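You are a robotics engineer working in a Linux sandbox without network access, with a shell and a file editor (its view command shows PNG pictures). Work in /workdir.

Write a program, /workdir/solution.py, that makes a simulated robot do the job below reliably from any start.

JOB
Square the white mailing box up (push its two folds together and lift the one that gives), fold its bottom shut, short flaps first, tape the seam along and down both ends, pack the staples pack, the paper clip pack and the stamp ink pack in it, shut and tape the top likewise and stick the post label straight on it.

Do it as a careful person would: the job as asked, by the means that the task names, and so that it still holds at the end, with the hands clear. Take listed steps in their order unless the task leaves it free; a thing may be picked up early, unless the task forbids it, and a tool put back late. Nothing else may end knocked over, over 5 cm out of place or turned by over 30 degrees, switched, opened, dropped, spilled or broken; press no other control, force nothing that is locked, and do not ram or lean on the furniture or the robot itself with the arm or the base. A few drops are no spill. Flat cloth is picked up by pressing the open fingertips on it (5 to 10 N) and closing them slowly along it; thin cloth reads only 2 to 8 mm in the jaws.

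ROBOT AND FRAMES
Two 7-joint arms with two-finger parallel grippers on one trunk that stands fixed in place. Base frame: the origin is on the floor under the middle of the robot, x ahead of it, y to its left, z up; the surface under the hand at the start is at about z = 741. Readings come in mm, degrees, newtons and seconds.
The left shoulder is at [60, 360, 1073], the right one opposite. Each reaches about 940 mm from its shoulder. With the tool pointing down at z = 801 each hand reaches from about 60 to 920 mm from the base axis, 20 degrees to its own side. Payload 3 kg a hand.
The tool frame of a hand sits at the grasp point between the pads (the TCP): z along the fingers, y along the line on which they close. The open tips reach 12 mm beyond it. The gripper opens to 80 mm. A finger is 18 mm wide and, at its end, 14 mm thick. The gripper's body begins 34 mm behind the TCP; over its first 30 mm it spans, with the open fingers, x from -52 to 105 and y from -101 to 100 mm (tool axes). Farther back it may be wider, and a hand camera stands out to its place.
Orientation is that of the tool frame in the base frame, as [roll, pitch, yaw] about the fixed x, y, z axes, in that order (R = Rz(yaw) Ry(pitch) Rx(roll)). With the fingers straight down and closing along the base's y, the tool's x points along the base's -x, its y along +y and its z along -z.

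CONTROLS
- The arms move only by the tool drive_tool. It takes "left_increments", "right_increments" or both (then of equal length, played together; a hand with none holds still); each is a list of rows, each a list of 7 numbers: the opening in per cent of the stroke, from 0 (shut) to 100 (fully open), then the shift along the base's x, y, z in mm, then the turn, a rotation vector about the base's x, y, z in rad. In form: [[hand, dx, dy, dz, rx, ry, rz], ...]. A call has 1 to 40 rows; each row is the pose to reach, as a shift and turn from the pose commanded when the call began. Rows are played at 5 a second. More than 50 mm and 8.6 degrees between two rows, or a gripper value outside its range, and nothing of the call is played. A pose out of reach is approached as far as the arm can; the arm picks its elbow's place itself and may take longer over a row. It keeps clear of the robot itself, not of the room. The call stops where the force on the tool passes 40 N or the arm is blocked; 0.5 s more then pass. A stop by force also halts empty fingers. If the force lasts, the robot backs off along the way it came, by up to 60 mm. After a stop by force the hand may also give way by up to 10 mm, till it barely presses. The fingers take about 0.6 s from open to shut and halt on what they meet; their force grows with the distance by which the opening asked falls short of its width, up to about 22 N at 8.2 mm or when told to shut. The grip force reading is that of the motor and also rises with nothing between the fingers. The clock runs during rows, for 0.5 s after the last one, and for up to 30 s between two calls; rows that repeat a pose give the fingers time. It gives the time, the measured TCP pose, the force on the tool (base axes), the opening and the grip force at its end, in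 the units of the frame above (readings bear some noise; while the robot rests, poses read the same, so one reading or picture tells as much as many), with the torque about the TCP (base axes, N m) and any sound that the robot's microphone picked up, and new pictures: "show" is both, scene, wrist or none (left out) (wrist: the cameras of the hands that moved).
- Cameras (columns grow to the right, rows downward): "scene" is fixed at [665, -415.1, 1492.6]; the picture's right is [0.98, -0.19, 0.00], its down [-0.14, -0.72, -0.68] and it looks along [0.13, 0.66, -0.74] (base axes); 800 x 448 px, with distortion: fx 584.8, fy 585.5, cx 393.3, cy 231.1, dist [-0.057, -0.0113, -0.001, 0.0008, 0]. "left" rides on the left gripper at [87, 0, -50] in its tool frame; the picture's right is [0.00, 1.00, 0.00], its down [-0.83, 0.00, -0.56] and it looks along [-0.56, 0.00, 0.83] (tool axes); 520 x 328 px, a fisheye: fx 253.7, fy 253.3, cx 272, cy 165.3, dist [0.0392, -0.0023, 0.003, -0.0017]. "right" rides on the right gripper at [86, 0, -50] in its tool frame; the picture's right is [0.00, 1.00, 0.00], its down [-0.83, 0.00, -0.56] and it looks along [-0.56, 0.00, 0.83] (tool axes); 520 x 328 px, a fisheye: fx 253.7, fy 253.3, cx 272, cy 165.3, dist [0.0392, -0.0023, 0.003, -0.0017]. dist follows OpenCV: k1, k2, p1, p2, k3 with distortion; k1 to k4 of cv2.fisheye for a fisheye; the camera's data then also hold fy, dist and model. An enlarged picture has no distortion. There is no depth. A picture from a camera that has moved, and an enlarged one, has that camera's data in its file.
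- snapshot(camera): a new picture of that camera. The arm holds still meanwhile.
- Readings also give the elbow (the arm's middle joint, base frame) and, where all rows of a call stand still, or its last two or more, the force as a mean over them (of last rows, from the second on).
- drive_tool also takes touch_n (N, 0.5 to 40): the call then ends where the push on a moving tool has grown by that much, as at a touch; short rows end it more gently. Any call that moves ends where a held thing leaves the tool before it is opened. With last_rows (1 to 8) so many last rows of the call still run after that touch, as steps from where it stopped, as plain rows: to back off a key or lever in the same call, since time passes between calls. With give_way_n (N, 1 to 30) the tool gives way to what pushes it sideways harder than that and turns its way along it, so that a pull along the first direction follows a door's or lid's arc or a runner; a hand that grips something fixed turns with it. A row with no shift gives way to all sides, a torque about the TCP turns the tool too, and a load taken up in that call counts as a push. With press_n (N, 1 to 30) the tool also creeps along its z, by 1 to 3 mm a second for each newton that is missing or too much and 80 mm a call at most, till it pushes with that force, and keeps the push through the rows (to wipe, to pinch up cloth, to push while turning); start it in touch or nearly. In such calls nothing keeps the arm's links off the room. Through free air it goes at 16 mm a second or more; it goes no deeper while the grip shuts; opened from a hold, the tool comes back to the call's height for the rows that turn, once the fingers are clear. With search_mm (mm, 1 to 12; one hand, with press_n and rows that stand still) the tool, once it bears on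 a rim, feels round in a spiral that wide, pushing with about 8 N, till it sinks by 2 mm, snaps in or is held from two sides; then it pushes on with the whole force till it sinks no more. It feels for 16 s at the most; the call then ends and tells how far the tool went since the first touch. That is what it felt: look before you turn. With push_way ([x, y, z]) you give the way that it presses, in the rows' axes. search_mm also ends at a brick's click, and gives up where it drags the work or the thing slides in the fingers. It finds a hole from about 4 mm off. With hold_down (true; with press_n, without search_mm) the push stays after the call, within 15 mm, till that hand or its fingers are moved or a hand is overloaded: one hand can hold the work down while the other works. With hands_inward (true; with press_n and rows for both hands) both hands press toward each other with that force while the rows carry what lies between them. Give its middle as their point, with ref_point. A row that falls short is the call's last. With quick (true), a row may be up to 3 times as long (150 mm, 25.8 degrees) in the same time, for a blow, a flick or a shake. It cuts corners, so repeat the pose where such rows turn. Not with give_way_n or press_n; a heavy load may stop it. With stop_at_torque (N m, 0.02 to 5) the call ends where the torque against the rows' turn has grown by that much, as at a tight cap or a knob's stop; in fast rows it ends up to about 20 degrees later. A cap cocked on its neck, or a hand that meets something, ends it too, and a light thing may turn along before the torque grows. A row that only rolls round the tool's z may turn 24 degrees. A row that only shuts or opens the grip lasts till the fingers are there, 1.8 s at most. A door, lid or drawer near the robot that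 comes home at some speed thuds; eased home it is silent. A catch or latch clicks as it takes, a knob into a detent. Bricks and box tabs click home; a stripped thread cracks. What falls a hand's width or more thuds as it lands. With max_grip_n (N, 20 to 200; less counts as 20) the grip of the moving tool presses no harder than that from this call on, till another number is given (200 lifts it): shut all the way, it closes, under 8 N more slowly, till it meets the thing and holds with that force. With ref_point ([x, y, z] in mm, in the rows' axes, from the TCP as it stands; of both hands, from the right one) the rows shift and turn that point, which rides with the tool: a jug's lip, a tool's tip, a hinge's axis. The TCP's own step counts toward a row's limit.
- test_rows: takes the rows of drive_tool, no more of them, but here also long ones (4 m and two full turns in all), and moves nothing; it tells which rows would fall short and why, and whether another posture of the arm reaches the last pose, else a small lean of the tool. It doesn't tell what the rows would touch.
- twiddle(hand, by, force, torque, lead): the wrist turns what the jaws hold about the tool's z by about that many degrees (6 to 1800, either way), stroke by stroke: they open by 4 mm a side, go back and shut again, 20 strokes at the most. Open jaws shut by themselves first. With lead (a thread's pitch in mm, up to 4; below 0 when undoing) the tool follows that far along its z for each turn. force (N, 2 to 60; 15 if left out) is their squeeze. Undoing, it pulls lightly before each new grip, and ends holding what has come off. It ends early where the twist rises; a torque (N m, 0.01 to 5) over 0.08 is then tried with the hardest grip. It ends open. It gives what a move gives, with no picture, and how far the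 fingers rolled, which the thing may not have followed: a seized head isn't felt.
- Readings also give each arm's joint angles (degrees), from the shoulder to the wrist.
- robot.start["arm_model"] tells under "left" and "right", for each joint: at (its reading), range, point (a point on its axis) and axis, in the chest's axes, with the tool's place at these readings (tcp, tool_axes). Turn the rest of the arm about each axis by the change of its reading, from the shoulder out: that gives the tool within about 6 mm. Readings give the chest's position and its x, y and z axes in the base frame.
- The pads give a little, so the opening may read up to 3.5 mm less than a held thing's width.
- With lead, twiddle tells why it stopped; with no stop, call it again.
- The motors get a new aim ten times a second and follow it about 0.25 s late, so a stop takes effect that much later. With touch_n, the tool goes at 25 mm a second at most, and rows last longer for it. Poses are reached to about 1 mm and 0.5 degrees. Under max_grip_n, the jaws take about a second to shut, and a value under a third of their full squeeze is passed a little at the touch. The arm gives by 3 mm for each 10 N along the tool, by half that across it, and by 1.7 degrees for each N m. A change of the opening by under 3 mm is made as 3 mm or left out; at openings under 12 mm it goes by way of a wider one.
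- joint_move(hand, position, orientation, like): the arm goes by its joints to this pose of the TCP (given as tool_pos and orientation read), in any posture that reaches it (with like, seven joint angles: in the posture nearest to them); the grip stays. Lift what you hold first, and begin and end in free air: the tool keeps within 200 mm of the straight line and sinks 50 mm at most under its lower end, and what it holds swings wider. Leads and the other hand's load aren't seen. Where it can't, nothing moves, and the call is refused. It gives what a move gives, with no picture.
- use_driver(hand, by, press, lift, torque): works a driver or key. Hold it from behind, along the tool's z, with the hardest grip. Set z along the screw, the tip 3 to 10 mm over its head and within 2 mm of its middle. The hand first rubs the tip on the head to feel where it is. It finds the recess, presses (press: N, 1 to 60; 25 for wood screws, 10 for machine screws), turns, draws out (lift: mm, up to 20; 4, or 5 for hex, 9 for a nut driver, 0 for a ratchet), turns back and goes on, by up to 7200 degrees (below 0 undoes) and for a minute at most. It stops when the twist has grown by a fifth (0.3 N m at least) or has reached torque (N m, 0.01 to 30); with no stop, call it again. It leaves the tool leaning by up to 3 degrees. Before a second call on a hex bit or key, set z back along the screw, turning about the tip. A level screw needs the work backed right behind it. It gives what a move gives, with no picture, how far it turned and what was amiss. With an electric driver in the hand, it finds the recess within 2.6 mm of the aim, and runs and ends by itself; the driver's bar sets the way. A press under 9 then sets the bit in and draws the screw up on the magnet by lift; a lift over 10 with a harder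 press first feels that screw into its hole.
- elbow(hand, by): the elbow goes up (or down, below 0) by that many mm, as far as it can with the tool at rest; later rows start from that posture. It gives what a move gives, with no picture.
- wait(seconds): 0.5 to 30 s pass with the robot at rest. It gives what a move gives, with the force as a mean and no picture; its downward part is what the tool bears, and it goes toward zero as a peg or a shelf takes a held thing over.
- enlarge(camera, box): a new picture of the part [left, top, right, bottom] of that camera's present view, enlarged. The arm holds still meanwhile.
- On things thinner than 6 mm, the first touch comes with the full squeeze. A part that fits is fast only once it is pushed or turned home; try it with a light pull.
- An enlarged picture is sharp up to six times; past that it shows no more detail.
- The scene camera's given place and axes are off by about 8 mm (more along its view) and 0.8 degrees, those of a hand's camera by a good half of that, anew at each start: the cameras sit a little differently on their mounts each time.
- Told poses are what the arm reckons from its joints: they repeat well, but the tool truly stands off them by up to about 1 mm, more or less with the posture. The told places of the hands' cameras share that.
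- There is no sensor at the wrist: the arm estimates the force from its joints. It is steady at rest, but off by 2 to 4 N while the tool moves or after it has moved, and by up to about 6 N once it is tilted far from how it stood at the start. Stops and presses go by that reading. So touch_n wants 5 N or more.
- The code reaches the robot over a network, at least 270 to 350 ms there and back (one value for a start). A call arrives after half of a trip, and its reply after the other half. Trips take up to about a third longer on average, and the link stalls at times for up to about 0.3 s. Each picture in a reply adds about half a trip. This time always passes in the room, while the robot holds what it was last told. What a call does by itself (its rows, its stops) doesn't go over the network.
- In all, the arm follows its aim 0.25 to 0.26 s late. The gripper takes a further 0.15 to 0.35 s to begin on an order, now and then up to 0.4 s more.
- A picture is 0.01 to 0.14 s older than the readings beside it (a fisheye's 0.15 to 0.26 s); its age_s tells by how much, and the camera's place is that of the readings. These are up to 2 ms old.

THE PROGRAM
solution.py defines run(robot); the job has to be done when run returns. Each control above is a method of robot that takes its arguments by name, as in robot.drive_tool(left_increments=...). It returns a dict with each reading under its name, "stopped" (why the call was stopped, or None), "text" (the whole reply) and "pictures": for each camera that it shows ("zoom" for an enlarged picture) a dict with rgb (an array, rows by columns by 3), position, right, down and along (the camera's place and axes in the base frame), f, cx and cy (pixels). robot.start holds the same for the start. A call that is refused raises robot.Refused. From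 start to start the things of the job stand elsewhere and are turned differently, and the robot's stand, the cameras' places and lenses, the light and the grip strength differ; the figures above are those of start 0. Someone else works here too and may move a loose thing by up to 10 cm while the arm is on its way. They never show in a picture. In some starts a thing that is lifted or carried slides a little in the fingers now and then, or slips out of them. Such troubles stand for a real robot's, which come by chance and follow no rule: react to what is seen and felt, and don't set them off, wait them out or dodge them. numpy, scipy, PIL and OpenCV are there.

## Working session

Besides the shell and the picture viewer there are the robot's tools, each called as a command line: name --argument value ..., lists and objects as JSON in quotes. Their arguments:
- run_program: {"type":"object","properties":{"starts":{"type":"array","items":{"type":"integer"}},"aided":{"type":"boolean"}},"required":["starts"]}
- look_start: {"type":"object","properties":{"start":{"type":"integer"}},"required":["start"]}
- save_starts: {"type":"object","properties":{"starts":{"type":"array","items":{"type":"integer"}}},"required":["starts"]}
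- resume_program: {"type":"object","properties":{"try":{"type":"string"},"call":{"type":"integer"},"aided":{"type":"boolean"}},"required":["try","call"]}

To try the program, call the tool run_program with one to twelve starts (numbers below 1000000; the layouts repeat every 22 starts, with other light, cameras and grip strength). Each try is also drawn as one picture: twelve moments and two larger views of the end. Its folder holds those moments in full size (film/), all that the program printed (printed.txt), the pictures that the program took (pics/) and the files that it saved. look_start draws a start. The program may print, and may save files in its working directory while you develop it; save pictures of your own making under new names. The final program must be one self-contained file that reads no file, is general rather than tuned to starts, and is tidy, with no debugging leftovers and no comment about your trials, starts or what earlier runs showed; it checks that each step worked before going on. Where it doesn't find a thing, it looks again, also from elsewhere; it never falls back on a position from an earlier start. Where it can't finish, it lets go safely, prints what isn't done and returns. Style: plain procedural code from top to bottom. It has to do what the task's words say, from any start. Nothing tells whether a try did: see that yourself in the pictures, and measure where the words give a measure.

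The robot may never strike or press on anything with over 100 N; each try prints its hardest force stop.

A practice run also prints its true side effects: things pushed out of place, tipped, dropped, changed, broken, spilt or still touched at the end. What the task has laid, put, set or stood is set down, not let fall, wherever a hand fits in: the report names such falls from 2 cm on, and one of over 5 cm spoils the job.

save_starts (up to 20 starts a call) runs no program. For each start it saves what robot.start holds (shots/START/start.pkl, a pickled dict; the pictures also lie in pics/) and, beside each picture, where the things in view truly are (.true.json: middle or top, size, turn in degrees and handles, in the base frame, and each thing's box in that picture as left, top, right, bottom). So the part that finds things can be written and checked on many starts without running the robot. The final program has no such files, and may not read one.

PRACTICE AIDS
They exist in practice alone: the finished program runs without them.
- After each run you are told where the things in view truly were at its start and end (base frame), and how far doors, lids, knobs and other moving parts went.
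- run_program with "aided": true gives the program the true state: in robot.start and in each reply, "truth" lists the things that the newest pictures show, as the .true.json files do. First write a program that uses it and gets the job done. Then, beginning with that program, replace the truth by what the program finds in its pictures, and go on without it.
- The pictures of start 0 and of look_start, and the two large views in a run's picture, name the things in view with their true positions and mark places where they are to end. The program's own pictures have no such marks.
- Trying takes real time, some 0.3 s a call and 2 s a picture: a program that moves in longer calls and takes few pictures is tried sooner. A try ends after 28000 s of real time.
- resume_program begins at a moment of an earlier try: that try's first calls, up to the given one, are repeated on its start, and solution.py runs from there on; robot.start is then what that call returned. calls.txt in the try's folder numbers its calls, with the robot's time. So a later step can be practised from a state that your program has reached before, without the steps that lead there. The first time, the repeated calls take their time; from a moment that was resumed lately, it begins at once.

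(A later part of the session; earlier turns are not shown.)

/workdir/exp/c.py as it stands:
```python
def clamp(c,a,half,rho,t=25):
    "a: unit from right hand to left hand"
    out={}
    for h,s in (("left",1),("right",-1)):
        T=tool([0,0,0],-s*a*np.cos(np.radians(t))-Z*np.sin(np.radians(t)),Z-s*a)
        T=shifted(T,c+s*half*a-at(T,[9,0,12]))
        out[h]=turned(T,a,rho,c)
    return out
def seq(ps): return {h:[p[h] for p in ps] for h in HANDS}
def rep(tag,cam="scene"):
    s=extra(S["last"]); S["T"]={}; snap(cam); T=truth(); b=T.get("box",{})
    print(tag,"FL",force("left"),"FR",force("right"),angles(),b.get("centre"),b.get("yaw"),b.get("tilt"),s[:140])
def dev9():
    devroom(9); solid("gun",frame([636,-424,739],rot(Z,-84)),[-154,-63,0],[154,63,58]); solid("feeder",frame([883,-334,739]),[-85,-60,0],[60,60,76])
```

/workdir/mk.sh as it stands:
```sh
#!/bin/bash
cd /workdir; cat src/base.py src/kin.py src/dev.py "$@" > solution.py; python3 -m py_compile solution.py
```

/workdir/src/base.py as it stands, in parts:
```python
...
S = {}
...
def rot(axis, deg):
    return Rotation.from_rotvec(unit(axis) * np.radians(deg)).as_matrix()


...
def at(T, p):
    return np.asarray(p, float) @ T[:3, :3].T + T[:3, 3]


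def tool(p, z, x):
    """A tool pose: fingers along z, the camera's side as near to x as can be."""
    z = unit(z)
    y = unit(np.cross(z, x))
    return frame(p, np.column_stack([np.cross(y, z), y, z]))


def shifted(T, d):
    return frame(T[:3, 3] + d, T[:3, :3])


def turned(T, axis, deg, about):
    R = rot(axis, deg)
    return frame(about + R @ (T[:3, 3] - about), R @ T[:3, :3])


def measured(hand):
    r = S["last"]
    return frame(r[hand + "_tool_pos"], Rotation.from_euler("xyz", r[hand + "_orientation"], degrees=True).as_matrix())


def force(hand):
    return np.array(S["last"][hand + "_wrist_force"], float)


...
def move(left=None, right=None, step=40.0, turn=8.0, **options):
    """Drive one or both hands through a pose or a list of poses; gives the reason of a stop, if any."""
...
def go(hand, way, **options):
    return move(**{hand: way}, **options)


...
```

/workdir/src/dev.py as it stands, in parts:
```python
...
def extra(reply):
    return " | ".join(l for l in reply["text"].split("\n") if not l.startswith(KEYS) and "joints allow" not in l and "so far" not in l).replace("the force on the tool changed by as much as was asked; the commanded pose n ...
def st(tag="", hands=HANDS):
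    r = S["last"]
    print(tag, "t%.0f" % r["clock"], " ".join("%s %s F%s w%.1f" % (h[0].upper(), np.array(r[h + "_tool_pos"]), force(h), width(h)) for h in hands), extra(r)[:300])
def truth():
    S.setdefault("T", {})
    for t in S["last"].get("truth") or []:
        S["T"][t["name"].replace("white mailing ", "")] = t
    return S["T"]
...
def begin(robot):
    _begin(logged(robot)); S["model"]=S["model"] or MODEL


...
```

View /workdir/v/a.png

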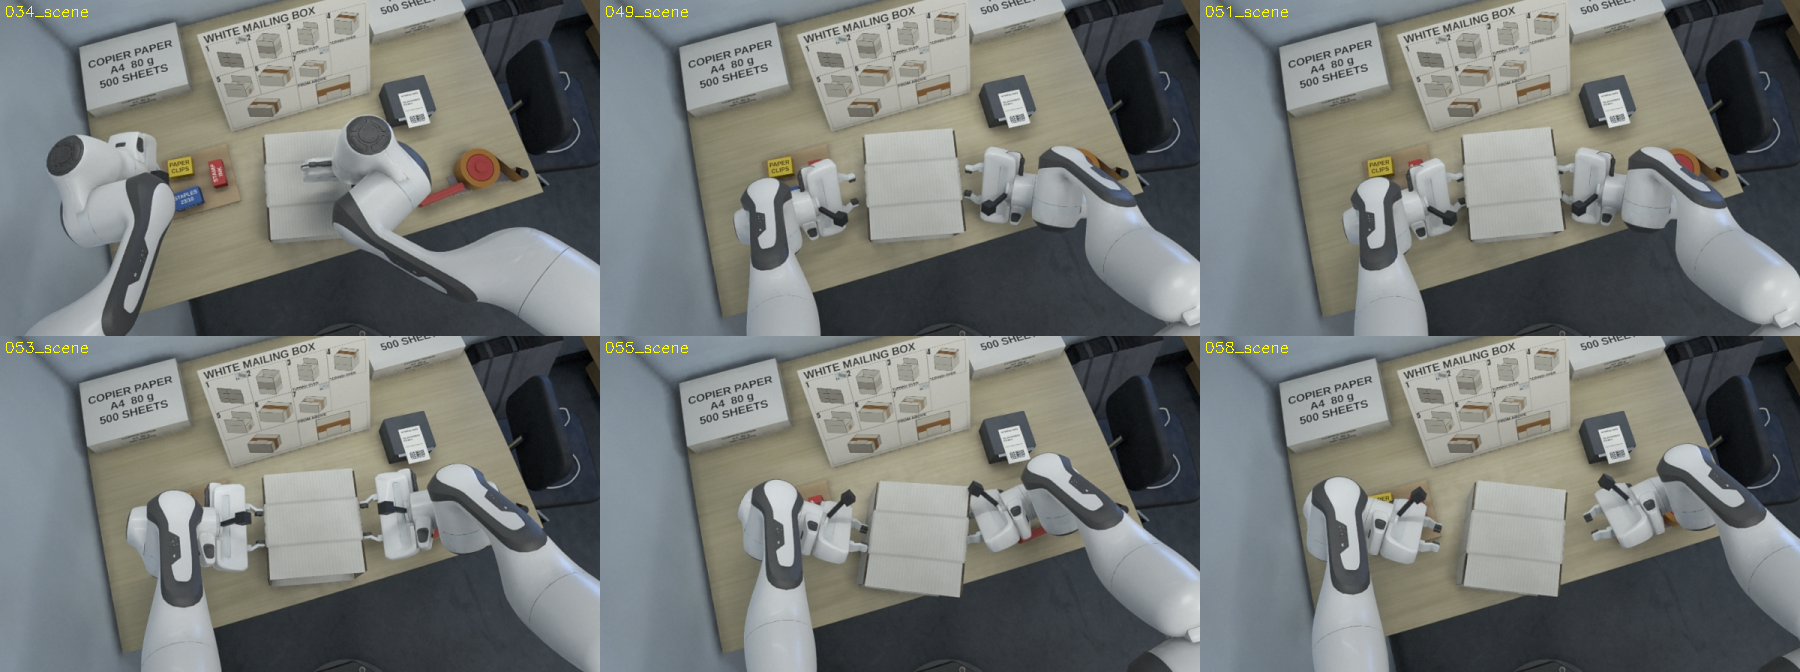

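```bash
cd /workdir && tail -14 runs/022_start9/calls.txt | tr '\n' ';' && cat > exp/e7.py <<'E'
def run(robot):
    begin(robot); dev9(); S["grip"]={"left":60,"right":60}
    zt=739.3; a=-rot(Z,-101)@X; c=np.array([710.5,-2.5,zt+95]); n=np.cross(a,Z)
    H=lambda g: 95*np.cos(np.radians(g))+125.5*np.sin(np.radians(g))
    c1=np.array([680,0,zt])
    P=lambda g,up: (1-g/90)*np.array([c[0],c[1],zt])+g/90*c1+(H(g)+up)*Z
    for g,up in ((0,0),(0,30),(10,30),(20,30),(35,30),(50,30)):
        move(**clamp(P(g,up),a,108,g-45),step=10,turn=4,show="both"); S["T"]={}; T=truth()
        print(g,force("left"),force("right"),S["last"]["left_ft_torque"],S["last"]["right_ft_torque"],[(k[4:],T[k]["centre"],T[k]["axis"],T[k]["now"]) for k in ("box left wall","box right wall") if k in T],at(measured("left"),[9,0,12]),at(measured("right"),[9,0,12]),extra(S["last"])[-100:])
E
./mk.sh exp/c.py exp/e7.py
```

```text
32 75.8 s joint_move;33 77.5 s joint_move;34 79.0 s drive_tool;35 81.4 s drive_tool;36 81.8 s snapshot;37 84.1 s drive_tool;38 84.5 s snapshot;39 87.8 s drive_tool;40 88.2 s snapshot;41 91.3 s drive_tool;42 91.7 s snapshot;43 94.0 s drive_tool;44 95.5 s drive_tool;45 95.9 s snapshot;
```

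resume_program --try "022_start9" --call 38 --aided true

```text
start 9: the program ran to its end; ended at 97 s after 6 calls; force stops 0; side effects: none; picture: runs/023_start9/film.png
truly, at the start (base frame, mm): white mailing box middle [712.0, 3.0, 740.0], turned -101.0 degrees; staples pack middle [779.0, 320.0, 764.0], turned -85.0 degrees; white mailing box inside top [669.0, 11.0, 817.0], turned -101.0 degrees; paper clip pack middle [869.0, 321.0, 762.0], turned -95.0 degrees; stamp ink pack middle [826.0, 226.0, 765.0], turned -1.0 degrees; post label middle [850.0, -333.0, 814.0], turned -92.0 degrees; white mailing box back bottom flap middle [597.0, -127.0, 750.0], turned to 0.0 degrees (shut 90.0, open 0.0); white mailing box back wall middle [684.0, -144.0, 750.0], turned to 178.0 degrees (shut 90.0, open 0.0); red tape gun middle [636.0, -424.0, 768.0], turned -84.0 degrees; white mailing box back top flap middle [771.0, -161.0, 750.0], turned to 0.0 degrees (shut 90.0, open 0.0); white mailing box left bottom flap middle [636.0, 54.0, 747.0], turned to 0.0 degrees (shut 90.0, open 0.0); white mailing box front bottom flap middle [625.0, 20.0, 740.0], turned to 0.0 degrees (shut 90.0, open 0.0); label feeder middle [883.0, -334.0, 776.0], turned -92.0 degrees; white mailing box left wall middle [719.0, 37.0, 747.0], turned to 2.0 degrees (shut 90.0, open 0.0); order board middle [825.0, 281.0, 743.0], turned -89.0 degrees
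truly, at the end (base frame, mm): staples pack middle [779.0, 320.0, 764.0], turned -85.0 degrees; paper clip pack middle [869.0, 321.0, 762.0], turned -95.0 degrees; post label middle [850.0, -333.0, 814.0], turned -92.0 degrees; white mailing box right wall middle [685.0, -112.0, 817.0], turned to 84.1 degrees (shut 90.0, open 0.0); white mailing box left wall middle [686.0, 112.0, 817.0], turned to 84.1 degrees (shut 90.0, open 0.0); white mailing box back wall middle [686.0, -7.0, 893.0], turned to 95.9 degrees (shut 90.0, open 0.0); white mailing box left top flap middle [771.0, 112.0, 817.0], turned to 0.0 degrees (shut 90.0, open 0.0); white mailing box right bottom flap middle [600.0, -111.0, 817.0], turned to 0.0 degrees (shut 90.0, open 0.0); white mailing box back bottom flap middle [597.0, -7.0, 893.0], turned to 0.1 degrees (shut 90.0, open 0.0); white mailing box back top flap middle [775.0, -8.0, 893.0], turned to 0.1 degrees (shut 90.0, open 0.0); white mailing box right top flap middle [770.0, -112.0, 817.0], turned to -0.0 degrees (shut 90.0, open 0.0); white mailing box left bottom flap middle [602.0, 113.0, 817.0], turned to 0.0 degrees (shut 90.0, open 0.0); white mailing box front top flap middle [775.0, 7.0, 741.0], turned to 1.2 degrees (shut 90.0, open 0.0); white mailing box front bottom flap middle [597.0, 8.0, 741.0], turned to 1.2 degrees (shut 90.0, open 0.0); order board middle [825.0, 281.0, 743.0], turned -89.0 degrees; label feeder middle [883.0, -334.0, 776.0], turned -92.0 degrees
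truly, parts that move: white mailing box back bottom flap turns from 90 (shut) to 0 (open) degrees: 0 at the start, 0 to 0.1 on the way, 0.1 at the end; white mailing box back wall turns from 90 (shut) to 0 (open) degrees: 178 at the start, 91.3 to 178 on the way, 95.9 at the end; white mailing box back top flap turns from 90 (shut) to 0 (open) degrees: 0 at the start, 0 to 0.1 on the way, 0.1 at the end; white mailing box left bottom flap turns from 90 (shut) to 0 (open) degrees: 0 at the start, 0 to 0 on the way, 0 at the end; white mailing box front bottom flap turns from 90 (shut) to 0 (open) degrees: 0 at the start, 0 to 1.2 on the way, 1.2 at the end; white mailing box left wall turns from 90 (shut) to 0 (open) degrees: 2 at the start, 2 to 88.7 on the way, 84.1 at the end; white mailing box right wall turns from 90 (shut) to 0 (open) degrees: 87.7 at the start, 84.1 to 88.7 on the way, 84.1 at the end; white mailing box right top flap turns from 90 (shut) to 0 (open) degrees: -0 at the start, -0 to -0 on the way, -0 at the end
0 [ 4.2 18.5  1. ] [ -3.4 -16.9   1.8] [0.05, -0.51, -0.18] [-0.42, 0.31, -0.04] [('left wall', [731.0, 108.0, 817.0], [-0.98, 0.17, 0.0], 88.7), ('right wall', [692.0, -112.0, 818.0], [-0.98, 0.17, 0.0], 88.7)] [733.  109.2 834.5] [ 689.8 -114.1  833.8] 
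0 [ 4.4 17.9  0.1] [ -3.4 -16.8   0.6] [0.06, -0.34, -0.29] [-0.32, 0.21, 0.05] [('left wall', [731.0, 108.0, 817.0], [-0.98, 0.18, 0.0], 88.7), ('right wall', [691.0, -112.0, 820.0], [-0.98, 0.18, 0.0], 88.7)] [732.9 109.6 863.8] [ 689.8 -113.7  864.3] 
10 [ 4.9 17.  -0.1] [ -2.5 -15.6   2.5] [0.26, -0.37, -0.65] [-0.87, 0.36, 0.61] [('left wall', [731.0, 108.0, 817.0], [-0.98, 0.19, 0.0], 88.7), ('right wall', [689.0, -112.0, 818.0], [-0.98, 0.19, 0.0], 88.7)] [729.3 108.9 884.6] [ 685.8 -113.1  884. ] 
20 [ 4.3 18.1 -0.2] [ -1.9 -15.5   1. ] [0.16, -0.38, -0.58] [-0.45, 0.24, 0.66] [('left wall', [731.0, 108.0, 817.0], [-0.98, 0.19, 0.0], 88.7), ('right wall', [689.0, -111.0, 819.0], [-0.98, 0.19, 0.0], 88.7)] [725.9 109.7 901.1] [ 683.3 -112.5  901.6] 
35 [ 2.9 13.  -0.6] [ -1.5 -10.3   2.7] [0.17, -0.31, -0.49] [-0.48, 0.28, 0.48] [('left wall', [715.0, 112.0, 820.0], [-0.99, 0.17, 0.05], 86.6), ('right wall', [679.0, -108.0, 838.0], [-0.99, 0.17, 0.05], 86.6)] [720.2 105.  918.7] [ 677.7 -108.   920.6] 
50 [ 0.7  0.4 -2. ] [1.1 1.4 3.4] [-0.17, -0.3, 0.1] [-0.62, 0.19, 0.08] [('left wall', [686.0, 112.0, 817.0], [-1.0, 0.01, 0.0], 84.1), ('right wall', [685.0, -112.0, 817.0], [-1.0, 0.01, 0.0], 84.1)] [713.   98.4 927.4] [ 673.4 -101.4  928.1]
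```

```bash
cd /workdir && cat > exp/e7.py <<'E'
def run(robot):
    begin(robot); dev9(); S["grip"]={"left":60,"right":60}
    zt=739.3; a=-rot(Z,-101)@X; c=np.array([710.5,-2.5,zt+95]); n=np.cross(a,Z)
    S["aim"]=clamp(c,a,108,-45)
    def m(tag,d,half,rho,t,**k):
        move(**clamp(c+d,a,half,rho,t),show="both",**k); S["T"]={}; T=truth()
        print(tag,force("left"),force("right"),[(T[k]["centre"],T[k]["now"]) for k in ("box left wall","box right wall") if k in T],extra(S["last"])[-100:])
    m("start",0*Z,108,-45,25)
    m("near",-15*n,108,-45,25,step=2); m("back",0*n,108,-45,25,step=2)
    m("up",15*Z,108,-45,25,step=1); m("down",0*Z,108,-45,25,step=2)
    last=(-45,25)
    for rho,t,w in ((0,25,60),(0,10,60),(0,0,60),(0,10,20)):
        move(**clamp(c,a,125,*last),step=5); S["grip"]={"left":w,"right":w}; move(**clamp(c,a,125,rho,t),turn=5); last=(rho,t)
        m("clamp %d %d %d"%(rho,t,w),0*Z,108,rho,t,step=3); m(" up",15*Z,108,rho,t,step=3); m(" down",0*Z,108,rho,t,step=3)
E
./mk.sh exp/c.py exp/e7.py
```

```text
(no output)
```

resume_program --try "022_start9" --call 38 --aided true

```text
start 9: the program ran to its end; ended at 144 s after 25 calls; force stops 0; side effects: ct box right is still touched; ct box left is still touched; picture: runs/024_start9/film.png
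truly, at the start (base frame, mm): white mailing box middle [712.0, 3.0, 740.0], turned -101.0 degrees; staples pack middle [779.0, 320.0, 764.0], turned -85.0 degrees; white mailing box inside top [669.0, 11.0, 817.0], turned -101.0 degrees; paper clip pack middle [869.0, 321.0, 762.0], turned -95.0 degrees; stamp ink pack middle [826.0, 226.0, 765.0], turned -1.0 degrees; post label middle [850.0, -333.0, 814.0], turned -92.0 degrees; white mailing box back bottom flap middle [597.0, -127.0, 750.0], turned to 0.0 degrees (shut 90.0, open 0.0); white mailing box back wall middle [684.0, -144.0, 750.0], turned to 178.0 degrees (shut 90.0, open 0.0); red tape gun middle [636.0, -424.0, 768.0], turned -84.0 degrees; white mailing box back top flap middle [771.0, -161.0, 750.0], turned to 0.0 degrees (shut 90.0, open 0.0); white mailing box left bottom flap middle [636.0, 54.0, 747.0], turned to 0.0 degrees (shut 90.0, open 0.0); white mailing box front bottom flap middle [625.0, 20.0, 740.0], turned to 0.0 degrees (shut 90.0, open 0.0); label feeder middle [883.0, -334.0, 776.0], turned -92.0 degrees; white mailing box left wall middle [719.0, 37.0, 747.0], turned to 2.0 degrees (shut 90.0, open 0.0); order board middle [825.0, 281.0, 743.0], turned -89.0 degrees
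truly, at the end (base frame, mm): paper clip pack middle [869.0, 321.0, 762.0], turned -95.0 degrees; post label middle [850.0, -333.0, 814.0], turned -92.0 degrees; white mailing box left wall middle [735.0, 107.0, 817.0], turned to 87.6 degrees (shut 90.0, open 0.0); white mailing box right wall middle [693.0, -112.0, 817.0], turned to 87.6 degrees (shut 90.0, open 0.0); white mailing box right bottom flap middle [610.0, -97.0, 817.0], turned to -0.0 degrees (shut 90.0, open 0.0); white mailing box left bottom flap middle [652.0, 123.0, 817.0], turned to 0.0 degrees (shut 90.0, open 0.0); white mailing box left top flap middle [819.0, 91.0, 817.0], turned to 0.0 degrees (shut 90.0, open 0.0); white mailing box right top flap middle [777.0, -128.0, 817.0], turned to -0.0 degrees (shut 90.0, open 0.0); white mailing box back wall middle [714.0, -6.0, 894.0], turned to 92.4 degrees (shut 90.0, open 0.0); white mailing box back bottom flap middle [626.0, 11.0, 894.0], turned to 0.0 degrees (shut 90.0, open 0.0); white mailing box back top flap middle [801.0, -22.0, 894.0], turned to 0.0 degrees (shut 90.0, open 0.0); white mailing box front bottom flap middle [628.0, 17.0, 740.0], turned to 0.0 degrees (shut 90.0, open 0.0); order board middle [825.0, 281.0, 743.0], turned -89.0 degrees; label feeder middle [883.0, -334.0, 776.0], turned -92.0 degrees; red tape gun middle [636.0, -424.0, 768.0], turned -84.0 degrees; mailing box leaflet middle [1045.0, -42.0, 871.0], turned -88.0 degrees
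truly, parts that move: white mailing box back bottom flap turns from 90 (shut) to 0 (open) degrees: 0 at the start, 0 to 0 on the way, 0 at the end; white mailing box back wall turns from 90 (shut) to 0 (open) degrees: 178 at the start, 89.4 to 178 on the way, 92.4 at the end; white mailing box back top flap turns from 90 (shut) to 0 (open) degrees: 0 at the start, 0 to 0 on the way, 0 at the end; white mailing box left bottom flap turns from 90 (shut) to 0 (open) degrees: 0 at the start, 0 to 0 on the way, 0 at the end; white mailing box front bottom flap turns from 90 (shut) to 0 (open) degrees: 0 at the start, 0 to 0 on the way, 0 at the end; white mailing box left wall turns from 90 (shut) to 0 (open) degrees: 2 at the start, 2 to 90.6 on the way, 87.6 at the end; white mailing box right wall turns from 90 (shut) to 0 (open) degrees: 88.7 at the start, 67 to 90.6 on the way, 87.6 at the end; white mailing box left top flap turns from 90 (shut) to 0 (open) degrees: 0 at the start, 0 to 0 on the way, 0 at the end
start [ 2.9 10.5  0.8] [-2.  -8.9  2.4] [([731.0, 108.0, 817.0], 88.7), ([693.0, -112.0, 817.0], 88.7)] 
near [3.  9.7 1.5] [-1.3 -8.1  1.7] [([731.0, 108.0, 817.0], 88.8), ([693.0, -112.0, 817.0], 88.8)] 
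back [1.7 9.4 0.3] [-1.8 -8.1  1.7] [([731.0, 108.0, 817.0], 89.0), ([692.0, -112.0, 817.0], 89.0)] 
up [2.3 8.8 0.1] [-1.7 -8.2  1.1] [([731.0, 108.0, 817.0], 89.0), ([692.0, -112.0, 817.0], 89.0)] 
down [1.5 9.1 2.9] [-1.7 -6.7  3. ] [([731.0, 108.0, 817.0], 88.9), ([692.0, -113.0, 817.0], 88.9)] 
clamp 0 25 60 [ 3.  10.3  0.4] [-2.3 -7.3  1. ] [([733.0, 108.0, 817.0], 87.6), ([690.0, -111.0, 817.0], 87.6)] 
 up [2.9 9.6 0.1] [-1.6 -7.4  1.4] [([733.0, 109.0, 817.0], 87.0), ([691.0, -111.0, 817.0], 87.0)] 
 down [1.8 3.2 1.2] [-0.2 -1.1  1.7] [([732.0, 106.0, 816.0], 67.0), ([691.0, -111.0, 850.0], 67.0)] 
clamp 0 10 60 [ 4.3 14.8  2.1] [-2.  -9.2  5.5] [([735.0, 115.0, 813.0], 68.8), ([693.0, -105.0, 812.0], 68.8)] 
 up [ 3.9 11.7 -0.2] [-1.  -8.   2.3] [([734.0, 111.0, 827.0], 81.4), ([692.0, -109.0, 823.0], 81.4)] 
 down [ 1.2 10.8  8.8] [-2.5 -9.9  9.2] [([734.0, 110.0, 817.0], 80.1), ([692.0, -109.0, 816.0], 80.1)] 
clamp 0 0 60 [ 4.6 15.5  1.8] [-1.6 -9.7  6.9] [([735.0, 109.0, 817.0], 80.2), ([693.0, -110.0, 816.0], 80.2)] 
 up [ 3.6 10.7 -1.4] [-1.5 -7.8  2.1] [([734.0, 107.0, 830.0], 90.6), ([692.0, -113.0, 828.0], 90.6)] 
 down [ 2.7 10.8  3.4] [-2.4 -9.4 10.1] [([734.0, 107.0, 817.0], 90.1), ([692.0, -112.0, 817.0], 90.1)] 
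clamp 0 10 20 [ 3.2  9.8 -0.3] [-2.6 -8.   4.4] [([735.0, 108.0, 817.0], 88.1), ([693.0, -112.0, 817.0], 88.1)] 
 up [ 3.7 10.1 -1.2] [-2.1 -7.4  2.1] [([735.0, 108.0, 832.0], 88.1), ([693.0, -112.0, 831.0], 88.0)] 
 down [ 3.1 10.   1.4] [-2.1 -8.1  5.2] [([735.0, 107.0, 817.0], 87.7), ([694.0, -112.0, 817.0], 87.7)]
```

```bash
cd /workdir && cat > exp/e8.py <<'E'
def run(robot):
    begin(robot); dev9(); S["grip"]={"left":60,"right":30}
    e=rot(Z,-101)@X; n=np.cross(Z,e); c=np.array([684,-144,751.5])-40*n+20*e
    L=tool(np.array([719,37,750.+12])-40*e,-Z,-e)
    go("left",[shifted(L,80*Z),L],step=25); go("left",shifted(L,-16*Z),step=4); st("pin")
    for ax,t,k in [(n,0,[0,0,12])]+[(n,t,[9,0,12]) for t in (8,14,20,26)]+[(n,-t,[-9,0,12]) for t in (8,14,20,26,40)]+[(e,t,None) for t in (5,10,20)]:
        T=turned(tool([0,0,0],-Z,-e),ax,t,np.zeros(3))
        ks=at(T,[[x,y,12] for x in (-9,9) for y in (-29,29)]); T=shifted(T,c-Z*ks[:,2].min())
        go("right",shifted(T,25*Z)); go("right",shifted(T,-8*Z),step=6); f0=force("right"); z=measured("right")[2,3]-T[2,3]
        go("right",shifted(T,-8*Z+12*e),step=4); f1=force("right")
        go("right",shifted(T,-8*Z-12*e),step=4); f2=force("right")
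        print(ax,t,"low corner x",[-9,-9,9,9][np.argmin(ks[:,2])],"dz %.1f"%z,f0,f1,f2,"mu %.2f"%((f2-f1)@e/(f1[2]+f2[2])),extra(S["last"])[:80])
        go("right",shifted(T,25*Z-12*e))
E
./mk.sh exp/c.py exp/e8.py
```

```text
(no output)
```

run_program --starts '[9]' --aided true

```text
start 9: the program ran to its end; ended at 114 s after 67 calls; force stops 1, the hardest at 42 N; side effects: ct box left is still touched; picture: runs/025_start9/film.png
truly, at the start (base frame, mm): white mailing box middle [712.0, 3.0, 740.0], turned -101.0 degrees; staples pack middle [779.0, 320.0, 764.0], turned -85.0 degrees; white mailing box inside top [669.0, 11.0, 817.0], turned -101.0 degrees; paper clip pack middle [869.0, 321.0, 762.0], turned -95.0 degrees; stamp ink pack middle [826.0, 226.0, 765.0], turned -1.0 degrees; post label middle [850.0, -333.0, 814.0], turned -92.0 degrees; white mailing box back bottom flap middle [597.0, -127.0, 750.0], turned to 0.0 degrees (shut 90.0, open 0.0); white mailing box back wall middle [684.0, -144.0, 750.0], turned to 178.0 degrees (shut 90.0, open 0.0); red tape gun middle [636.0, -424.0, 768.0], turned -84.0 degrees; white mailing box back top flap middle [771.0, -161.0, 750.0], turned to 0.0 degrees (shut 90.0, open 0.0); white mailing box left bottom flap middle [636.0, 54.0, 747.0], turned to 0.0 degrees (shut 90.0, open 0.0); white mailing box front bottom flap middle [625.0, 20.0, 740.0], turned to 0.0 degrees (shut 90.0, open 0.0); label feeder middle [883.0, -334.0, 776.0], turned -92.0 degrees; white mailing box left wall middle [719.0, 37.0, 747.0], turned to 2.0 degrees (shut 90.0, open 0.0); order board middle [825.0, 281.0, 743.0], turned -89.0 degrees
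truly, at the end (base frame, mm): white mailing box middle [722.0, 14.0, 740.0], turned -100.0 degrees; staples pack middle [779.0, 320.0, 764.0], turned -85.0 degrees; white mailing box inside top [678.0, 22.0, 817.0], turned -100.0 degrees; paper clip pack middle [869.0, 321.0, 762.0], turned -95.0 degrees; stamp ink pack middle [826.0, 226.0, 765.0], turned -1.0 degrees; post label middle [850.0, -333.0, 814.0], turned -92.0 degrees; white mailing box left wall middle [728.0, 49.0, 747.0], turned to 2.0 degrees (shut 90.0, open 0.0); white mailing box back bottom flap middle [607.0, -117.0, 749.0], turned to 0.5 degrees (shut 90.0, open 0.0); white mailing box back wall middle [694.0, -133.0, 750.0], turned to 178.0 degrees (shut 90.0, open 0.0); white mailing box left bottom flap middle [644.0, 64.0, 747.0], turned to 0.0 degrees (shut 90.0, open 0.0); white mailing box left top flap middle [812.0, 33.0, 747.0], turned to 0.0 degrees (shut 90.0, open 0.0); white mailing box front bottom flap middle [634.0, 30.0, 740.0], turned to 0.1 degrees (shut 90.0, open 0.0); white mailing box front top flap middle [809.0, -2.0, 740.0], turned to 0.0 degrees (shut 90.0, open 0.0); white mailing box back top flap middle [782.0, -149.0, 750.0], turned to 0.0 degrees (shut 90.0, open 0.0); order board middle [825.0, 281.0, 743.0], turned -89.0 degrees; red tape gun middle [636.0, -424.0, 768.0], turned -84.0 degrees
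truly, parts that move: white mailing box back bottom flap turns from 90 (shut) to 0 (open) degrees: 0 at the start, 0 to 0.5 on the way, 0.5 at the end; white mailing box back wall turns from 90 (shut) to 0 (open) degrees: 178 at the start, 178 to 178 on the way, 178 at the end; white mailing box back top flap turns from 90 (shut) to 0 (open) degrees: 0 at the start, 0 to 0 on the way, 0 at the end; white mailing box left bottom flap turns from 90 (shut) to 0 (open) degrees: 0 at the start, 0 to 0 on the way, 0 at the end; white mailing box front bottom flap turns from 90 (shut) to 0 (open) degrees: 0 at the start, 0 to 0.1 on the way, 0.1 at the end; white mailing box left wall turns from 90 (shut) to 0 (open) degrees: 2 at the start, 2 to 2 on the way, 2 at the end; white mailing box left top flap turns from 90 (shut) to 0 (open) degrees: 0 at the start, 0 to 0 on the way, 0 at the end; white mailing box front top flap turns from 90 (shut) to 0 (open) degrees: 0 at the start, 0 to 0 on the way, 0 at the end
r as the arm can: row 6 (row 6: the arm
SHORT right right hand out of reach, approached as far as the arm can: row 1 (row 1: the arm would meet the other arm; short by 28.0 mm and 0.0 degrees)
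SHORT right right hand out of reach, approached as far as the arm can: row 1 (row 1: the arm would meet the other arm; short by 26.0 mm and 6.0 degrees)
SHORT right right hand out of reach, approached as far as the arm can: row 1 (row 1: the arm would meet the other arm; short by 4.0 mm and 3.0 degrees)
SHORT right right hand out of reach, approached as far as the arm can: row 1 (row 1: the arm would meet the other arm; short by 3.0 mm and 1.0 degrees)
SHORT right right hand out of reach, approached as far as the arm can: row 1 (row 1: the arm would meet the other arm; short by 3.0 mm and 1.0 degrees)
[ 1.  -0.2  0. ] -26 low corner x 9 dz -0.6 [ -5.  -12.7  20.9] [ -4.8 -12.6  20.8] [ -4.7 -12.6  20.9] mu -0.00 right hand out of reach, approached as far as the arm can: row 1 (row 1: the arm
SHORT right right hand out of reach, approached as far as the arm can: row 1 (row 1: the arm would meet the other arm; short by 28.0 mm and 6.0 degrees)
SHORT right right hand out of reach, approached as far as the arm can: row 1 (row 1: the arm would meet the other arm; short by 9.0 mm and 7.0 degrees)
SHORT right right hand out of reach, approached as far as the arm can: row 1 (row 1: the arm would meet the other arm; short by 3.0 mm and 7.0 degrees)
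SHORT right right hand out of reach, approached as far as the arm can: row 1 (row 1: the arm would meet the other arm; short by 4.0 mm and 5.0 degrees)
SHORT right right hand out of reach, approached as far as the arm can: row 1 (row 1: the arm would meet the other arm; short by 3.0 mm and 5.0 degrees)
[ 1.  -0.2  0. ] -40 low corner x 9 dz -0.9 [ -4.5 -12.3  20.8] [ -4.6 -12.3  20.7] [ -4.5 -12.3  20.7] mu -0.00 right hand out of reach, approached as far as the arm can: row 1 (row 1: the arm
SHORT right right hand out of reach, approached as far as the arm can: row 1 (row 1: the arm would meet the other arm; short by 9.0 mm and 7.0 degrees)
[-0.2 -1.   0. ] 5 low corner x -9 dz -1.7 [-5.5 -2.1 31.5] [ 2.5 18.7 27. ] [-1.1 -0.9  5.6] mu 0.61 stopped in row 6 (right hand): the force on the tool passed its limit at 42 N (t
[-0.2 -1.   0. ] 10 low corner x -9 dz -2.2 [-4.  -1.7 16. ] [ 2.9 12.7 13.6] [ -1.6 -11.9  15.2] mu 0.87 
[-0.2 -1.   0. ] 20 low corner x -9 dz -2.0 [-4.6 -2.1 15.3] [ 2.2 11.  12.4] [ -4.8 -13.5  17. ] mu 0.86
```

```bash
cd /workdir && grep -v SHORT runs/025_start9/printed.txt | cut -c1-170 | head -12
```

```text
pin t6 L [727.5  75.7 759.3] F[-8.1  5.5 24.4] w60.3 R [ 573.8 -249.8 1051.1] F[-0.1 -0.3 -0.7] w80.0 
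[ 1.  -0.2  0. ] 0 low corner x -9 dz 0.0 [-4.5 -3.3 16.9] [ 2.1  8.6 12.9] [-3.4 -9.1 17.6] mu 0.60 
[ 1.  -0.2  0. ] 8 low corner x -9 dz -0.0 [-6.8 -1.3 17.1] [ 0.3 10.9 15.6] [ -3.3 -10.1  18.7] mu 0.62 
[ 1.  -0.2  0. ] 14 low corner x -9 dz -0.2 [-7.1 -0.8 19. ] [-0.5 11.6 16.5] [ -3.6 -10.9  18.6] mu 0.65 
[ 1.  -0.2  0. ] 20 low corner x -9 dz -0.4 [-4.2 -0.5 17.7] [ 2.  10.4 17. ] [ -4.  -10.1  18.5] mu 0.60 
[ 1.  -0.2  0. ] 26 low corner x -9 dz -0.1 [-5.3 -0.7 19. ] [ 1.5 11.  18.3] [ -4.9 -11.5  20.8] mu 0.60 
[ 1.  -0.2  0. ] -8 low corner x 9 dz -0.0 [-4.5 -2.5 17.6] [ 1.4 10.1 15.2] [ -3.4 -11.   19.1] mu 0.63 
[ 1.  -0.2  0. ] -14 low corner x 9 dz -0.3 [-5.5 -2.3 17.7] [ 1.   9.1 14.1] [ -3.5 -11.8  17.5] mu 0.68 
[ 1.  -0.2  0. ] -20 low corner x 9 dz -0.3 [-5.2 -6.  21.8] [ 0.9  9.8 16.1] [ -5.2 -13.   21.1] mu 0.63 right hand out of reach, approached as far as the arm can: row 6
[ 1.  -0.2  0. ] -26 low corner x 9 dz -0.6 [ -5.  -12.7  20.9] [ -4.8 -12.6  20.8] [ -4.7 -12.6  20.9] mu -0.00 right hand out of reach, approached as far as the arm can
[ 1.  -0.2  0. ] -40 low corner x 9 dz -0.9 [ -4.5 -12.3  20.8] [ -4.6 -12.3  20.7] [ -4.5 -12.3  20.7] mu -0.00 right hand out of reach, approached as far as the arm can
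[-0.2 -1.   0. ] 5 low corner x -9 dz -1.7 [-5.5 -2.1 31.5] [ 2.5 18.7 27. ] [-1.1 -0.9  5.6] mu 0.61 stopped in row 6 (right hand): the force on the tool passed its limi
```

```bash
cd /workdir && cat > exp/e7.py <<'E'
def run(robot):
    begin(robot); dev9(); S["grip"]={"left":60,"right":60}
    zt=739.3; a=-rot(Z,-101)@X; c=np.array([710.5,-2.5,zt+95]); n=np.cross(a,Z)
    def m(tag,d,half,rho,t,**k):
        move(**clamp(c+d,a,half,rho,t),show="both" if "up" in tag else "none",**k); S["T"]={}; T=truth()
        print(tag,force("left"),force("right"),[(T[k]["centre"][2],T[k]["now"]) for k in ("box left wall","box right wall") if k in T],extra(S["last"])[-100:],end="\n" if "down" in tag else "")
    last=(-45,25)
    for rho,t,w in ((-45,10,60),(-45,15,60),(-45,20,60),(-45,25,60),(0,25,20),(0,20,20),(0,10,20)):
        move(**clamp(c,a,125,*last),step=5); S["grip"]={"left":w,"right":w}; move(**clamp(c,a,125,rho,t),turn=5); last=(rho,t)
        m("clamp %d %d %d"%(rho,t,w),0*Z,108,rho,t,step=3); m(" up",10*Z,108,rho,t,step=3); m(" down",0*Z,108,rho,t,step=3)
E
./mk.sh exp/c.py exp/e7.py
```

```text
(no output)
```

resume_program --try "022_start9" --call 38 --aided true

```text
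start 9: the program ran to its end; ended at 150 s after 35 calls; force stops 0; side effects: ct box right is still touched; ct box left is still touched; picture: runs/026_start9/film.png
truly, at the start (base frame, mm): white mailing box middle [712.0, 3.0, 740.0], turned -101.0 degrees; staples pack middle [779.0, 320.0, 764.0], turned -85.0 degrees; white mailing box inside top [669.0, 11.0, 817.0], turned -101.0 degrees; paper clip pack middle [869.0, 321.0, 762.0], turned -95.0 degrees; stamp ink pack middle [826.0, 226.0, 765.0], turned -1.0 degrees; post label middle [850.0, -333.0, 814.0], turned -92.0 degrees; white mailing box back bottom flap middle [597.0, -127.0, 750.0], turned to 0.0 degrees (shut 90.0, open 0.0); white mailing box back wall middle [684.0, -144.0, 750.0], turned to 178.0 degrees (shut 90.0, open 0.0); red tape gun middle [636.0, -424.0, 768.0], turned -84.0 degrees; white mailing box back top flap middle [771.0, -161.0, 750.0], turned to 0.0 degrees (shut 90.0, open 0.0); white mailing box left bottom flap middle [636.0, 54.0, 747.0], turned to 0.0 degrees (shut 90.0, open 0.0); white mailing box front bottom flap middle [625.0, 20.0, 740.0], turned to 0.0 degrees (shut 90.0, open 0.0); label feeder middle [883.0, -334.0, 776.0], turned -92.0 degrees; white mailing box left wall middle [719.0, 37.0, 747.0], turned to 2.0 degrees (shut 90.0, open 0.0); order board middle [825.0, 281.0, 743.0], turned -89.0 degrees
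truly, at the end (base frame, mm): paper clip pack middle [869.0, 321.0, 762.0], turned -95.0 degrees; post label middle [850.0, -333.0, 814.0], turned -92.0 degrees; white mailing box right wall middle [690.0, -115.0, 817.0], turned to 99.1 degrees (shut 90.0, open 0.0); white mailing box left wall middle [731.0, 105.0, 816.0], turned to 99.1 degrees (shut 90.0, open 0.0); white mailing box left top flap middle [815.0, 89.0, 816.0], turned to 0.0 degrees (shut 90.0, open 0.0); white mailing box right top flap middle [773.0, -130.0, 817.0], turned to -0.0 degrees (shut 90.0, open 0.0); white mailing box right bottom flap middle [606.0, -99.0, 817.0], turned to -0.0 degrees (shut 90.0, open 0.0); white mailing box left bottom flap middle [648.0, 121.0, 816.0], turned to 0.0 degrees (shut 90.0, open 0.0); white mailing box back wall middle [713.0, 7.0, 892.0], turned to 80.9 degrees (shut 90.0, open 0.0); white mailing box back top flap middle [800.0, -10.0, 892.0], turned to 0.0 degrees (shut 90.0, open 0.0); white mailing box back bottom flap middle [625.0, 23.0, 892.0], turned to 0.0 degrees (shut 90.0, open 0.0); white mailing box front bottom flap middle [621.0, 0.0, 740.0], turned to 0.0 degrees (shut 90.0, open 0.0); order board middle [825.0, 281.0, 743.0], turned -89.0 degrees; label feeder middle [883.0, -334.0, 776.0], turned -92.0 degrees; red tape gun middle [636.0, -424.0, 768.0], turned -84.0 degrees; mailing box leaflet middle [1045.0, -42.0, 871.0], turned -88.0 degrees
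truly, parts that move: white mailing box back bottom flap turns from 90 (shut) to 0 (open) degrees: 0 at the start, 0 to 0 on the way, 0 at the end; white mailing box back wall turns from 90 (shut) to 0 (open) degrees: 178 at the start, 80.5 to 178 on the way, 80.9 at the end; white mailing box back top flap turns from 90 (shut) to 0 (open) degrees: 0 at the start, 0 to 0 on the way, 0 at the end; white mailing box left bottom flap turns from 90 (shut) to 0 (open) degrees: 0 at the start, 0 to 0 on the way, 0 at the end; white mailing box front bottom flap turns from 90 (shut) to 0 (open) degrees: 0 at the start, 0 to 0 on the way, 0 at the end; white mailing box left wall turns from 90 (shut) to 0 (open) degrees: 2 at the start, 2 to 99.5 on the way, 99.1 at the end; white mailing box right wall turns from 90 (shut) to 0 (open) degrees: 88.7 at the start, 54 to 99.5 on the way, 99.1 at the end; white mailing box left top flap turns from 90 (shut) to 0 (open) degrees: 0 at the start, 0 to 0 on the way, 0 at the end
clamp -45 10 60 [ 5.3 17.4  1.2] [ -5.2 -18.    6.3] [(817.0, 88.7), (817.0, 88.7)]  up [ 5.1 18.2 -1.5] [ -3.  -17.    1.4] [(826.0, 88.8), (825.0, 88.8)]  down [ 3.2 18.5  2.7] [ -2.9 -18.3   5.2] [(817.0, 88.3), (817.0, 88.3)] 
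clamp -45 15 60 [ 5.4 17.5  2.6] [ -3.7 -16.7   5.3] [(817.0, 88.6), (817.0, 88.6)]  up [ 4.9 17.4 -0.5] [ -2.6 -16.    1.3] [(826.0, 88.5), (825.0, 88.5)]  down [ 3.7 18.3  3.3] [ -3.4 -15.3   6.6] [(817.0, 88.4), (817.0, 88.4)] 
clamp -45 20 60 [ 4.9 18.2  0.6] [ -3.3 -17.5   5.7] [(817.0, 88.6), (817.0, 88.5)]  up [ 4.6 17.5 -1. ] [ -2.9 -17.    2.5] [(828.0, 89.2), (826.0, 89.2)]  down [ 5.9 18.2  1.7] [ -4.9 -17.7   6.2] [(817.0, 88.6), (817.0, 88.6)] 
clamp -45 25 60 [ 2.3 17.2  0.8] [ -2.2 -14.3   2.5] [(817.0, 88.7), (818.0, 88.7)]  up [ 2.8 16.9 -0.2] [ -2.  -15.3   2.5] [(817.0, 85.2), (830.0, 85.2)]  down [ 3.  18.8  4.7] [ -1.6 -16.1   2.4] [(817.0, 88.0), (820.0, 88.0)] 
clamp 0 25 20 [2.2 7.5 1.4] [ 0.2 -3.4  3.2] [(815.0, 62.6), (865.0, 62.6)]  up [ 1.7  3.7 -0.6] [ 0.2 -0.9  2.1] [(815.0, 60.1), (875.0, 60.1)]  down [1.1 5.2 2.5] [ 0.2 -4.3  3.4] [(815.0, 62.6), (865.0, 62.6)] 
clamp 0 20 20 [1.7 3.3 0.9] [-0.3 -0.1  1. ] [(812.0, 54.1), (858.0, 54.1)]  up [1.4 3.  0.2] [ 0.2 -0.5  0.9] [(813.0, 55.8), (861.0, 55.8)]  down [1.3 3.3 2.6] [ 0.4 -0.9  2.3] [(812.0, 54.0), (858.0, 54.0)] 
clamp 0 10 20 [ 6.5 21.5  3.8] [ -6.7 -19.1   7.1] [(814.0, 72.5), (813.0, 72.5)]  up [ 5.2 17.7 -1.6] [ -2.9 -14.5   2.1] [(823.0, 99.5), (819.0, 99.5)]  down [ 5.6 20.3  5.9] [ -7.5 -16.2  21.2] [(816.0, 98.8), (817.0, 98.8)]
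```

```bash
cd /workdir && cat > exp/e8.py <<'E'
def run(robot):
    begin(robot); dev9(); S["grip"]={"left":60,"right":30}
    e=rot(Z,-101)@X; n=np.cross(Z,e); c=np.array([684,-144,751.5])+10*n-10*e
    L=tool(np.array([719,37,750.+12])-50*e,-Z,-e)
    go("left",[shifted(L,80*Z),L],step=25); go("left",shifted(L,-16*Z),step=4); st("pin")
    for x,ts in ((-e,(35,42,48,54)),(-n,(22,28,34,40)),(e,(22,25,28,32,36))):
      go("right",tool(c+100*Z,-Z,x))
      for t in ts:
        T=turned(tool([0,0,0],-Z,x),n,t,np.zeros(3))
        ks=at(T,[[x,y,12] for x in (-9,9) for y in (-29,29)]); T=shifted(T,c-Z*ks[:,2].min())
        go("right",shifted(T,30*Z)); go("right",shifted(T,-8*Z),step=4,touch_n=6); z=measured("right")[2,3]-T[2,3]; T=S["aim"]["right"]
        go("right",[shifted(T,-6*Z),shifted(T,-6*Z+12*e)],step=4); f1=force("right")
        go("right",shifted(T,-6*Z-12*e),step=4); f2=force("right")
        print(x,t,"dz %.1f"%z,f1,f2,"mu %.2f"%((f2-f1)@e/(f1[2]+f2[2])),S["last"]["right_ft_torque"],extra(S["last"])[:80])
        go("right",shifted(T,30*Z-12*e))
E
./mk.sh exp/c.py exp/e8.py
```

```text
(no output)
```

run_program --starts '[9]' --aided true

```text
start 9: the program ran to its end; ended at 145 s after 70 calls; force stops 0; side effects: none; picture: runs/027_start9/film.png
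truly, at the start (base frame, mm): white mailing box middle [712.0, 3.0, 740.0], turned -101.0 degrees; staples pack middle [779.0, 320.0, 764.0], turned -85.0 degrees; white mailing box inside top [669.0, 11.0, 817.0], turned -101.0 degrees; paper clip pack middle [869.0, 321.0, 762.0], turned -95.0 degrees; stamp ink pack middle [826.0, 226.0, 765.0], turned -1.0 degrees; post label middle [850.0, -333.0, 814.0], turned -92.0 degrees; white mailing box back bottom flap middle [597.0, -127.0, 750.0], turned to 0.0 degrees (shut 90.0, open 0.0); white mailing box back wall middle [684.0, -144.0, 750.0], turned to 178.0 degrees (shut 90.0, open 0.0); red tape gun middle [636.0, -424.0, 768.0], turned -84.0 degrees; white mailing box back top flap middle [771.0, -161.0, 750.0], turned to 0.0 degrees (shut 90.0, open 0.0); white mailing box left bottom flap middle [636.0, 54.0, 747.0], turned to 0.0 degrees (shut 90.0, open 0.0); white mailing box front bottom flap middle [625.0, 20.0, 740.0], turned to 0.0 degrees (shut 90.0, open 0.0); label feeder middle [883.0, -334.0, 776.0], turned -92.0 degrees; white mailing box left wall middle [719.0, 37.0, 747.0], turned to 2.0 degrees (shut 90.0, open 0.0); order board middle [825.0, 281.0, 743.0], turned -89.0 degrees
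truly, at the end (base frame, mm): white mailing box middle [732.0, 63.0, 740.0], turned -99.0 degrees; staples pack middle [779.0, 320.0, 764.0], turned -85.0 degrees; white mailing box inside top [688.0, 70.0, 817.0], turned -99.0 degrees; paper clip pack middle [869.0, 321.0, 762.0], turned -95.0 degrees; stamp ink pack middle [826.0, 226.0, 765.0], turned -1.0 degrees; post label middle [850.0, -333.0, 814.0], turned -92.0 degrees; white mailing box left wall middle [737.0, 98.0, 747.0], turned to 2.0 degrees (shut 90.0, open 0.0); white mailing box right wall middle [703.0, -120.0, 743.0], turned to 2.0 degrees (shut 90.0, open 0.0); white mailing box back wall middle [709.0, -85.0, 750.0], turned to 178.0 degrees (shut 90.0, open 0.0); white mailing box left bottom flap middle [653.0, 111.0, 747.0], turned to 0.1 degrees (shut 90.0, open 0.0); white mailing box front bottom flap middle [644.0, 77.0, 740.0], turned to -0.0 degrees (shut 90.0, open 0.0); white mailing box left top flap middle [821.0, 85.0, 747.0], turned to 0.1 degrees (shut 90.0, open 0.0); white mailing box right bottom flap middle [619.0, -106.0, 743.0], turned to 0.0 degrees (shut 90.0, open 0.0); white mailing box front top flap middle [820.0, 49.0, 740.0], turned to -0.0 degrees (shut 90.0, open 0.0); white mailing box back bottom flap middle [621.0, -71.0, 750.0], turned to 0.0 degrees (shut 90.0, open 0.0); white mailing box right top flap middle [787.0, -133.0, 743.0], turned to 0.0 degrees (shut 90.0, open 0.0)
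truly, parts that move: white mailing box back bottom flap turns from 90 (shut) to 0 (open) degrees: 0 at the start, 0 to 0 on the way, 0 at the end; white mailing box back wall turns from 90 (shut) to 0 (open) degrees: 178 at the start, 178 to 178 on the way, 178 at the end; white mailing box back top flap turns from 90 (shut) to 0 (open) degrees: 0 at the start, 0 to 0 on the way, 0 at the end; white mailing box left bottom flap turns from 90 (shut) to 0 (open) degrees: 0 at the start, 0 to 0.1 on the way, 0.1 at the end; white mailing box front bottom flap turns from 90 (shut) to 0 (open) degrees: 0 at the start, 0 to 0 on the way, -0 at the end; white mailing box left wall turns from 90 (shut) to 0 (open) degrees: 2 at the start, 2 to 2.1 on the way, 2 at the end; white mailing box left top flap turns from 90 (shut) to 0 (open) degrees: 0 at the start, 0 to 0.1 on the way, 0.1 at the end; white mailing box front top flap turns from 90 (shut) to 0 (open) degrees: 0 at the start, 0 to 0 on the way, -0 at the end
pin t6 L [729.7  85.7 758.9] F[-8.   5.5 23.4] w60.3 R [ 573.8 -249.8 1051.1] F[ 0.   0.4 -0.4] w80.0 
[ 0.2  1.  -0. ] 35 dz 0.0 [ 2.9 10.4 13.8] [-2.7 -6.6 15.4] mu 0.61 [-0.47, 0.25, 0.0] 
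[ 0.2  1.  -0. ] 42 dz 0.1 [ 1.4  8.  14.6] [-1.2 -5.6 14. ] mu 0.48 [-0.42, 0.23, 0.23] 
[ 0.2  1.  -0. ] 48 dz -0.0 [ 1.2  1.7 14.6] [ 0.7  0.6 14.6] mu 0.04 [-0.27, 0.19, 0.06] 
[ 0.2  1.  -0. ] 54 dz 1.1 [ 0.6  2.7 11.7] [ 0.7 -1.  13.9] mu 0.14 [-0.6, 0.18, -0.03] 
[-1.   0.2 -0. ] 22 dz 0.2 [0.9 7.8 8.6] [-1.  -5.5 11.1] mu 0.68 [-0.44, -0.11, -0.02] 
[-1.   0.2 -0. ] 28 dz 0.2 [1.8 9.8 8.9] [-1.1 -7.2 10. ] mu 0.91 [-0.53, -0.02, 0.04] 
[-1.   0.2 -0. ] 34 dz 0.0 [ 1.5  9.8 11. ] [-1.5 -6.7  9.4] mu 0.82 [-0.61, 0.06, 0.0] 
[-1.   0.2 -0. ] 40 dz -0.5 [ 2.   9.6 11.1] [ 0.  -8.6 11.2] mu 0.82 [-0.75, 0.16, 0.08] 
[-0.2 -1.   0. ] 22 dz -0.9 [ 1.   6.8 10.1] [-0.5 -5.9 12.1] mu 0.57 [-0.22, 0.13, 0.19] 
[-0.2 -1.   0. ] 25 dz -1.0 [1.3 5.5 7.7] [-0.8 -4.8 12.3] mu 0.53 [-0.39, 0.08, 0.03] 
[-0.2 -1.   0. ] 28 dz -1.3 [1.9 6.3 9.5] [-0.3 -5.9 10.4] mu 0.62 [-0.16, 0.16, 0.12] 
[-0.2 -1.   0. ] 32 dz -1.6 [ 0.8  7.7 12.8] [-1.5 -6.  12.6] mu 0.55 [-0.32, 0.06, -0.02] 
[-0.2 -1.   0. ] 36 dz -2.5 [-0.5  8.7 13.7] [-2.2 -8.2 13.2] mu 0.63 [-0.03, -0.06, 0.1]
```

```bash
cd /workdir
sed -i 's/def clamp(c,a,half,rho,t=25)/def clamp(c,a,half,rho,t=15)/' exp/c.py && ./mk.sh exp/c.py exp/e6.py
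```

```text
(no output)
```

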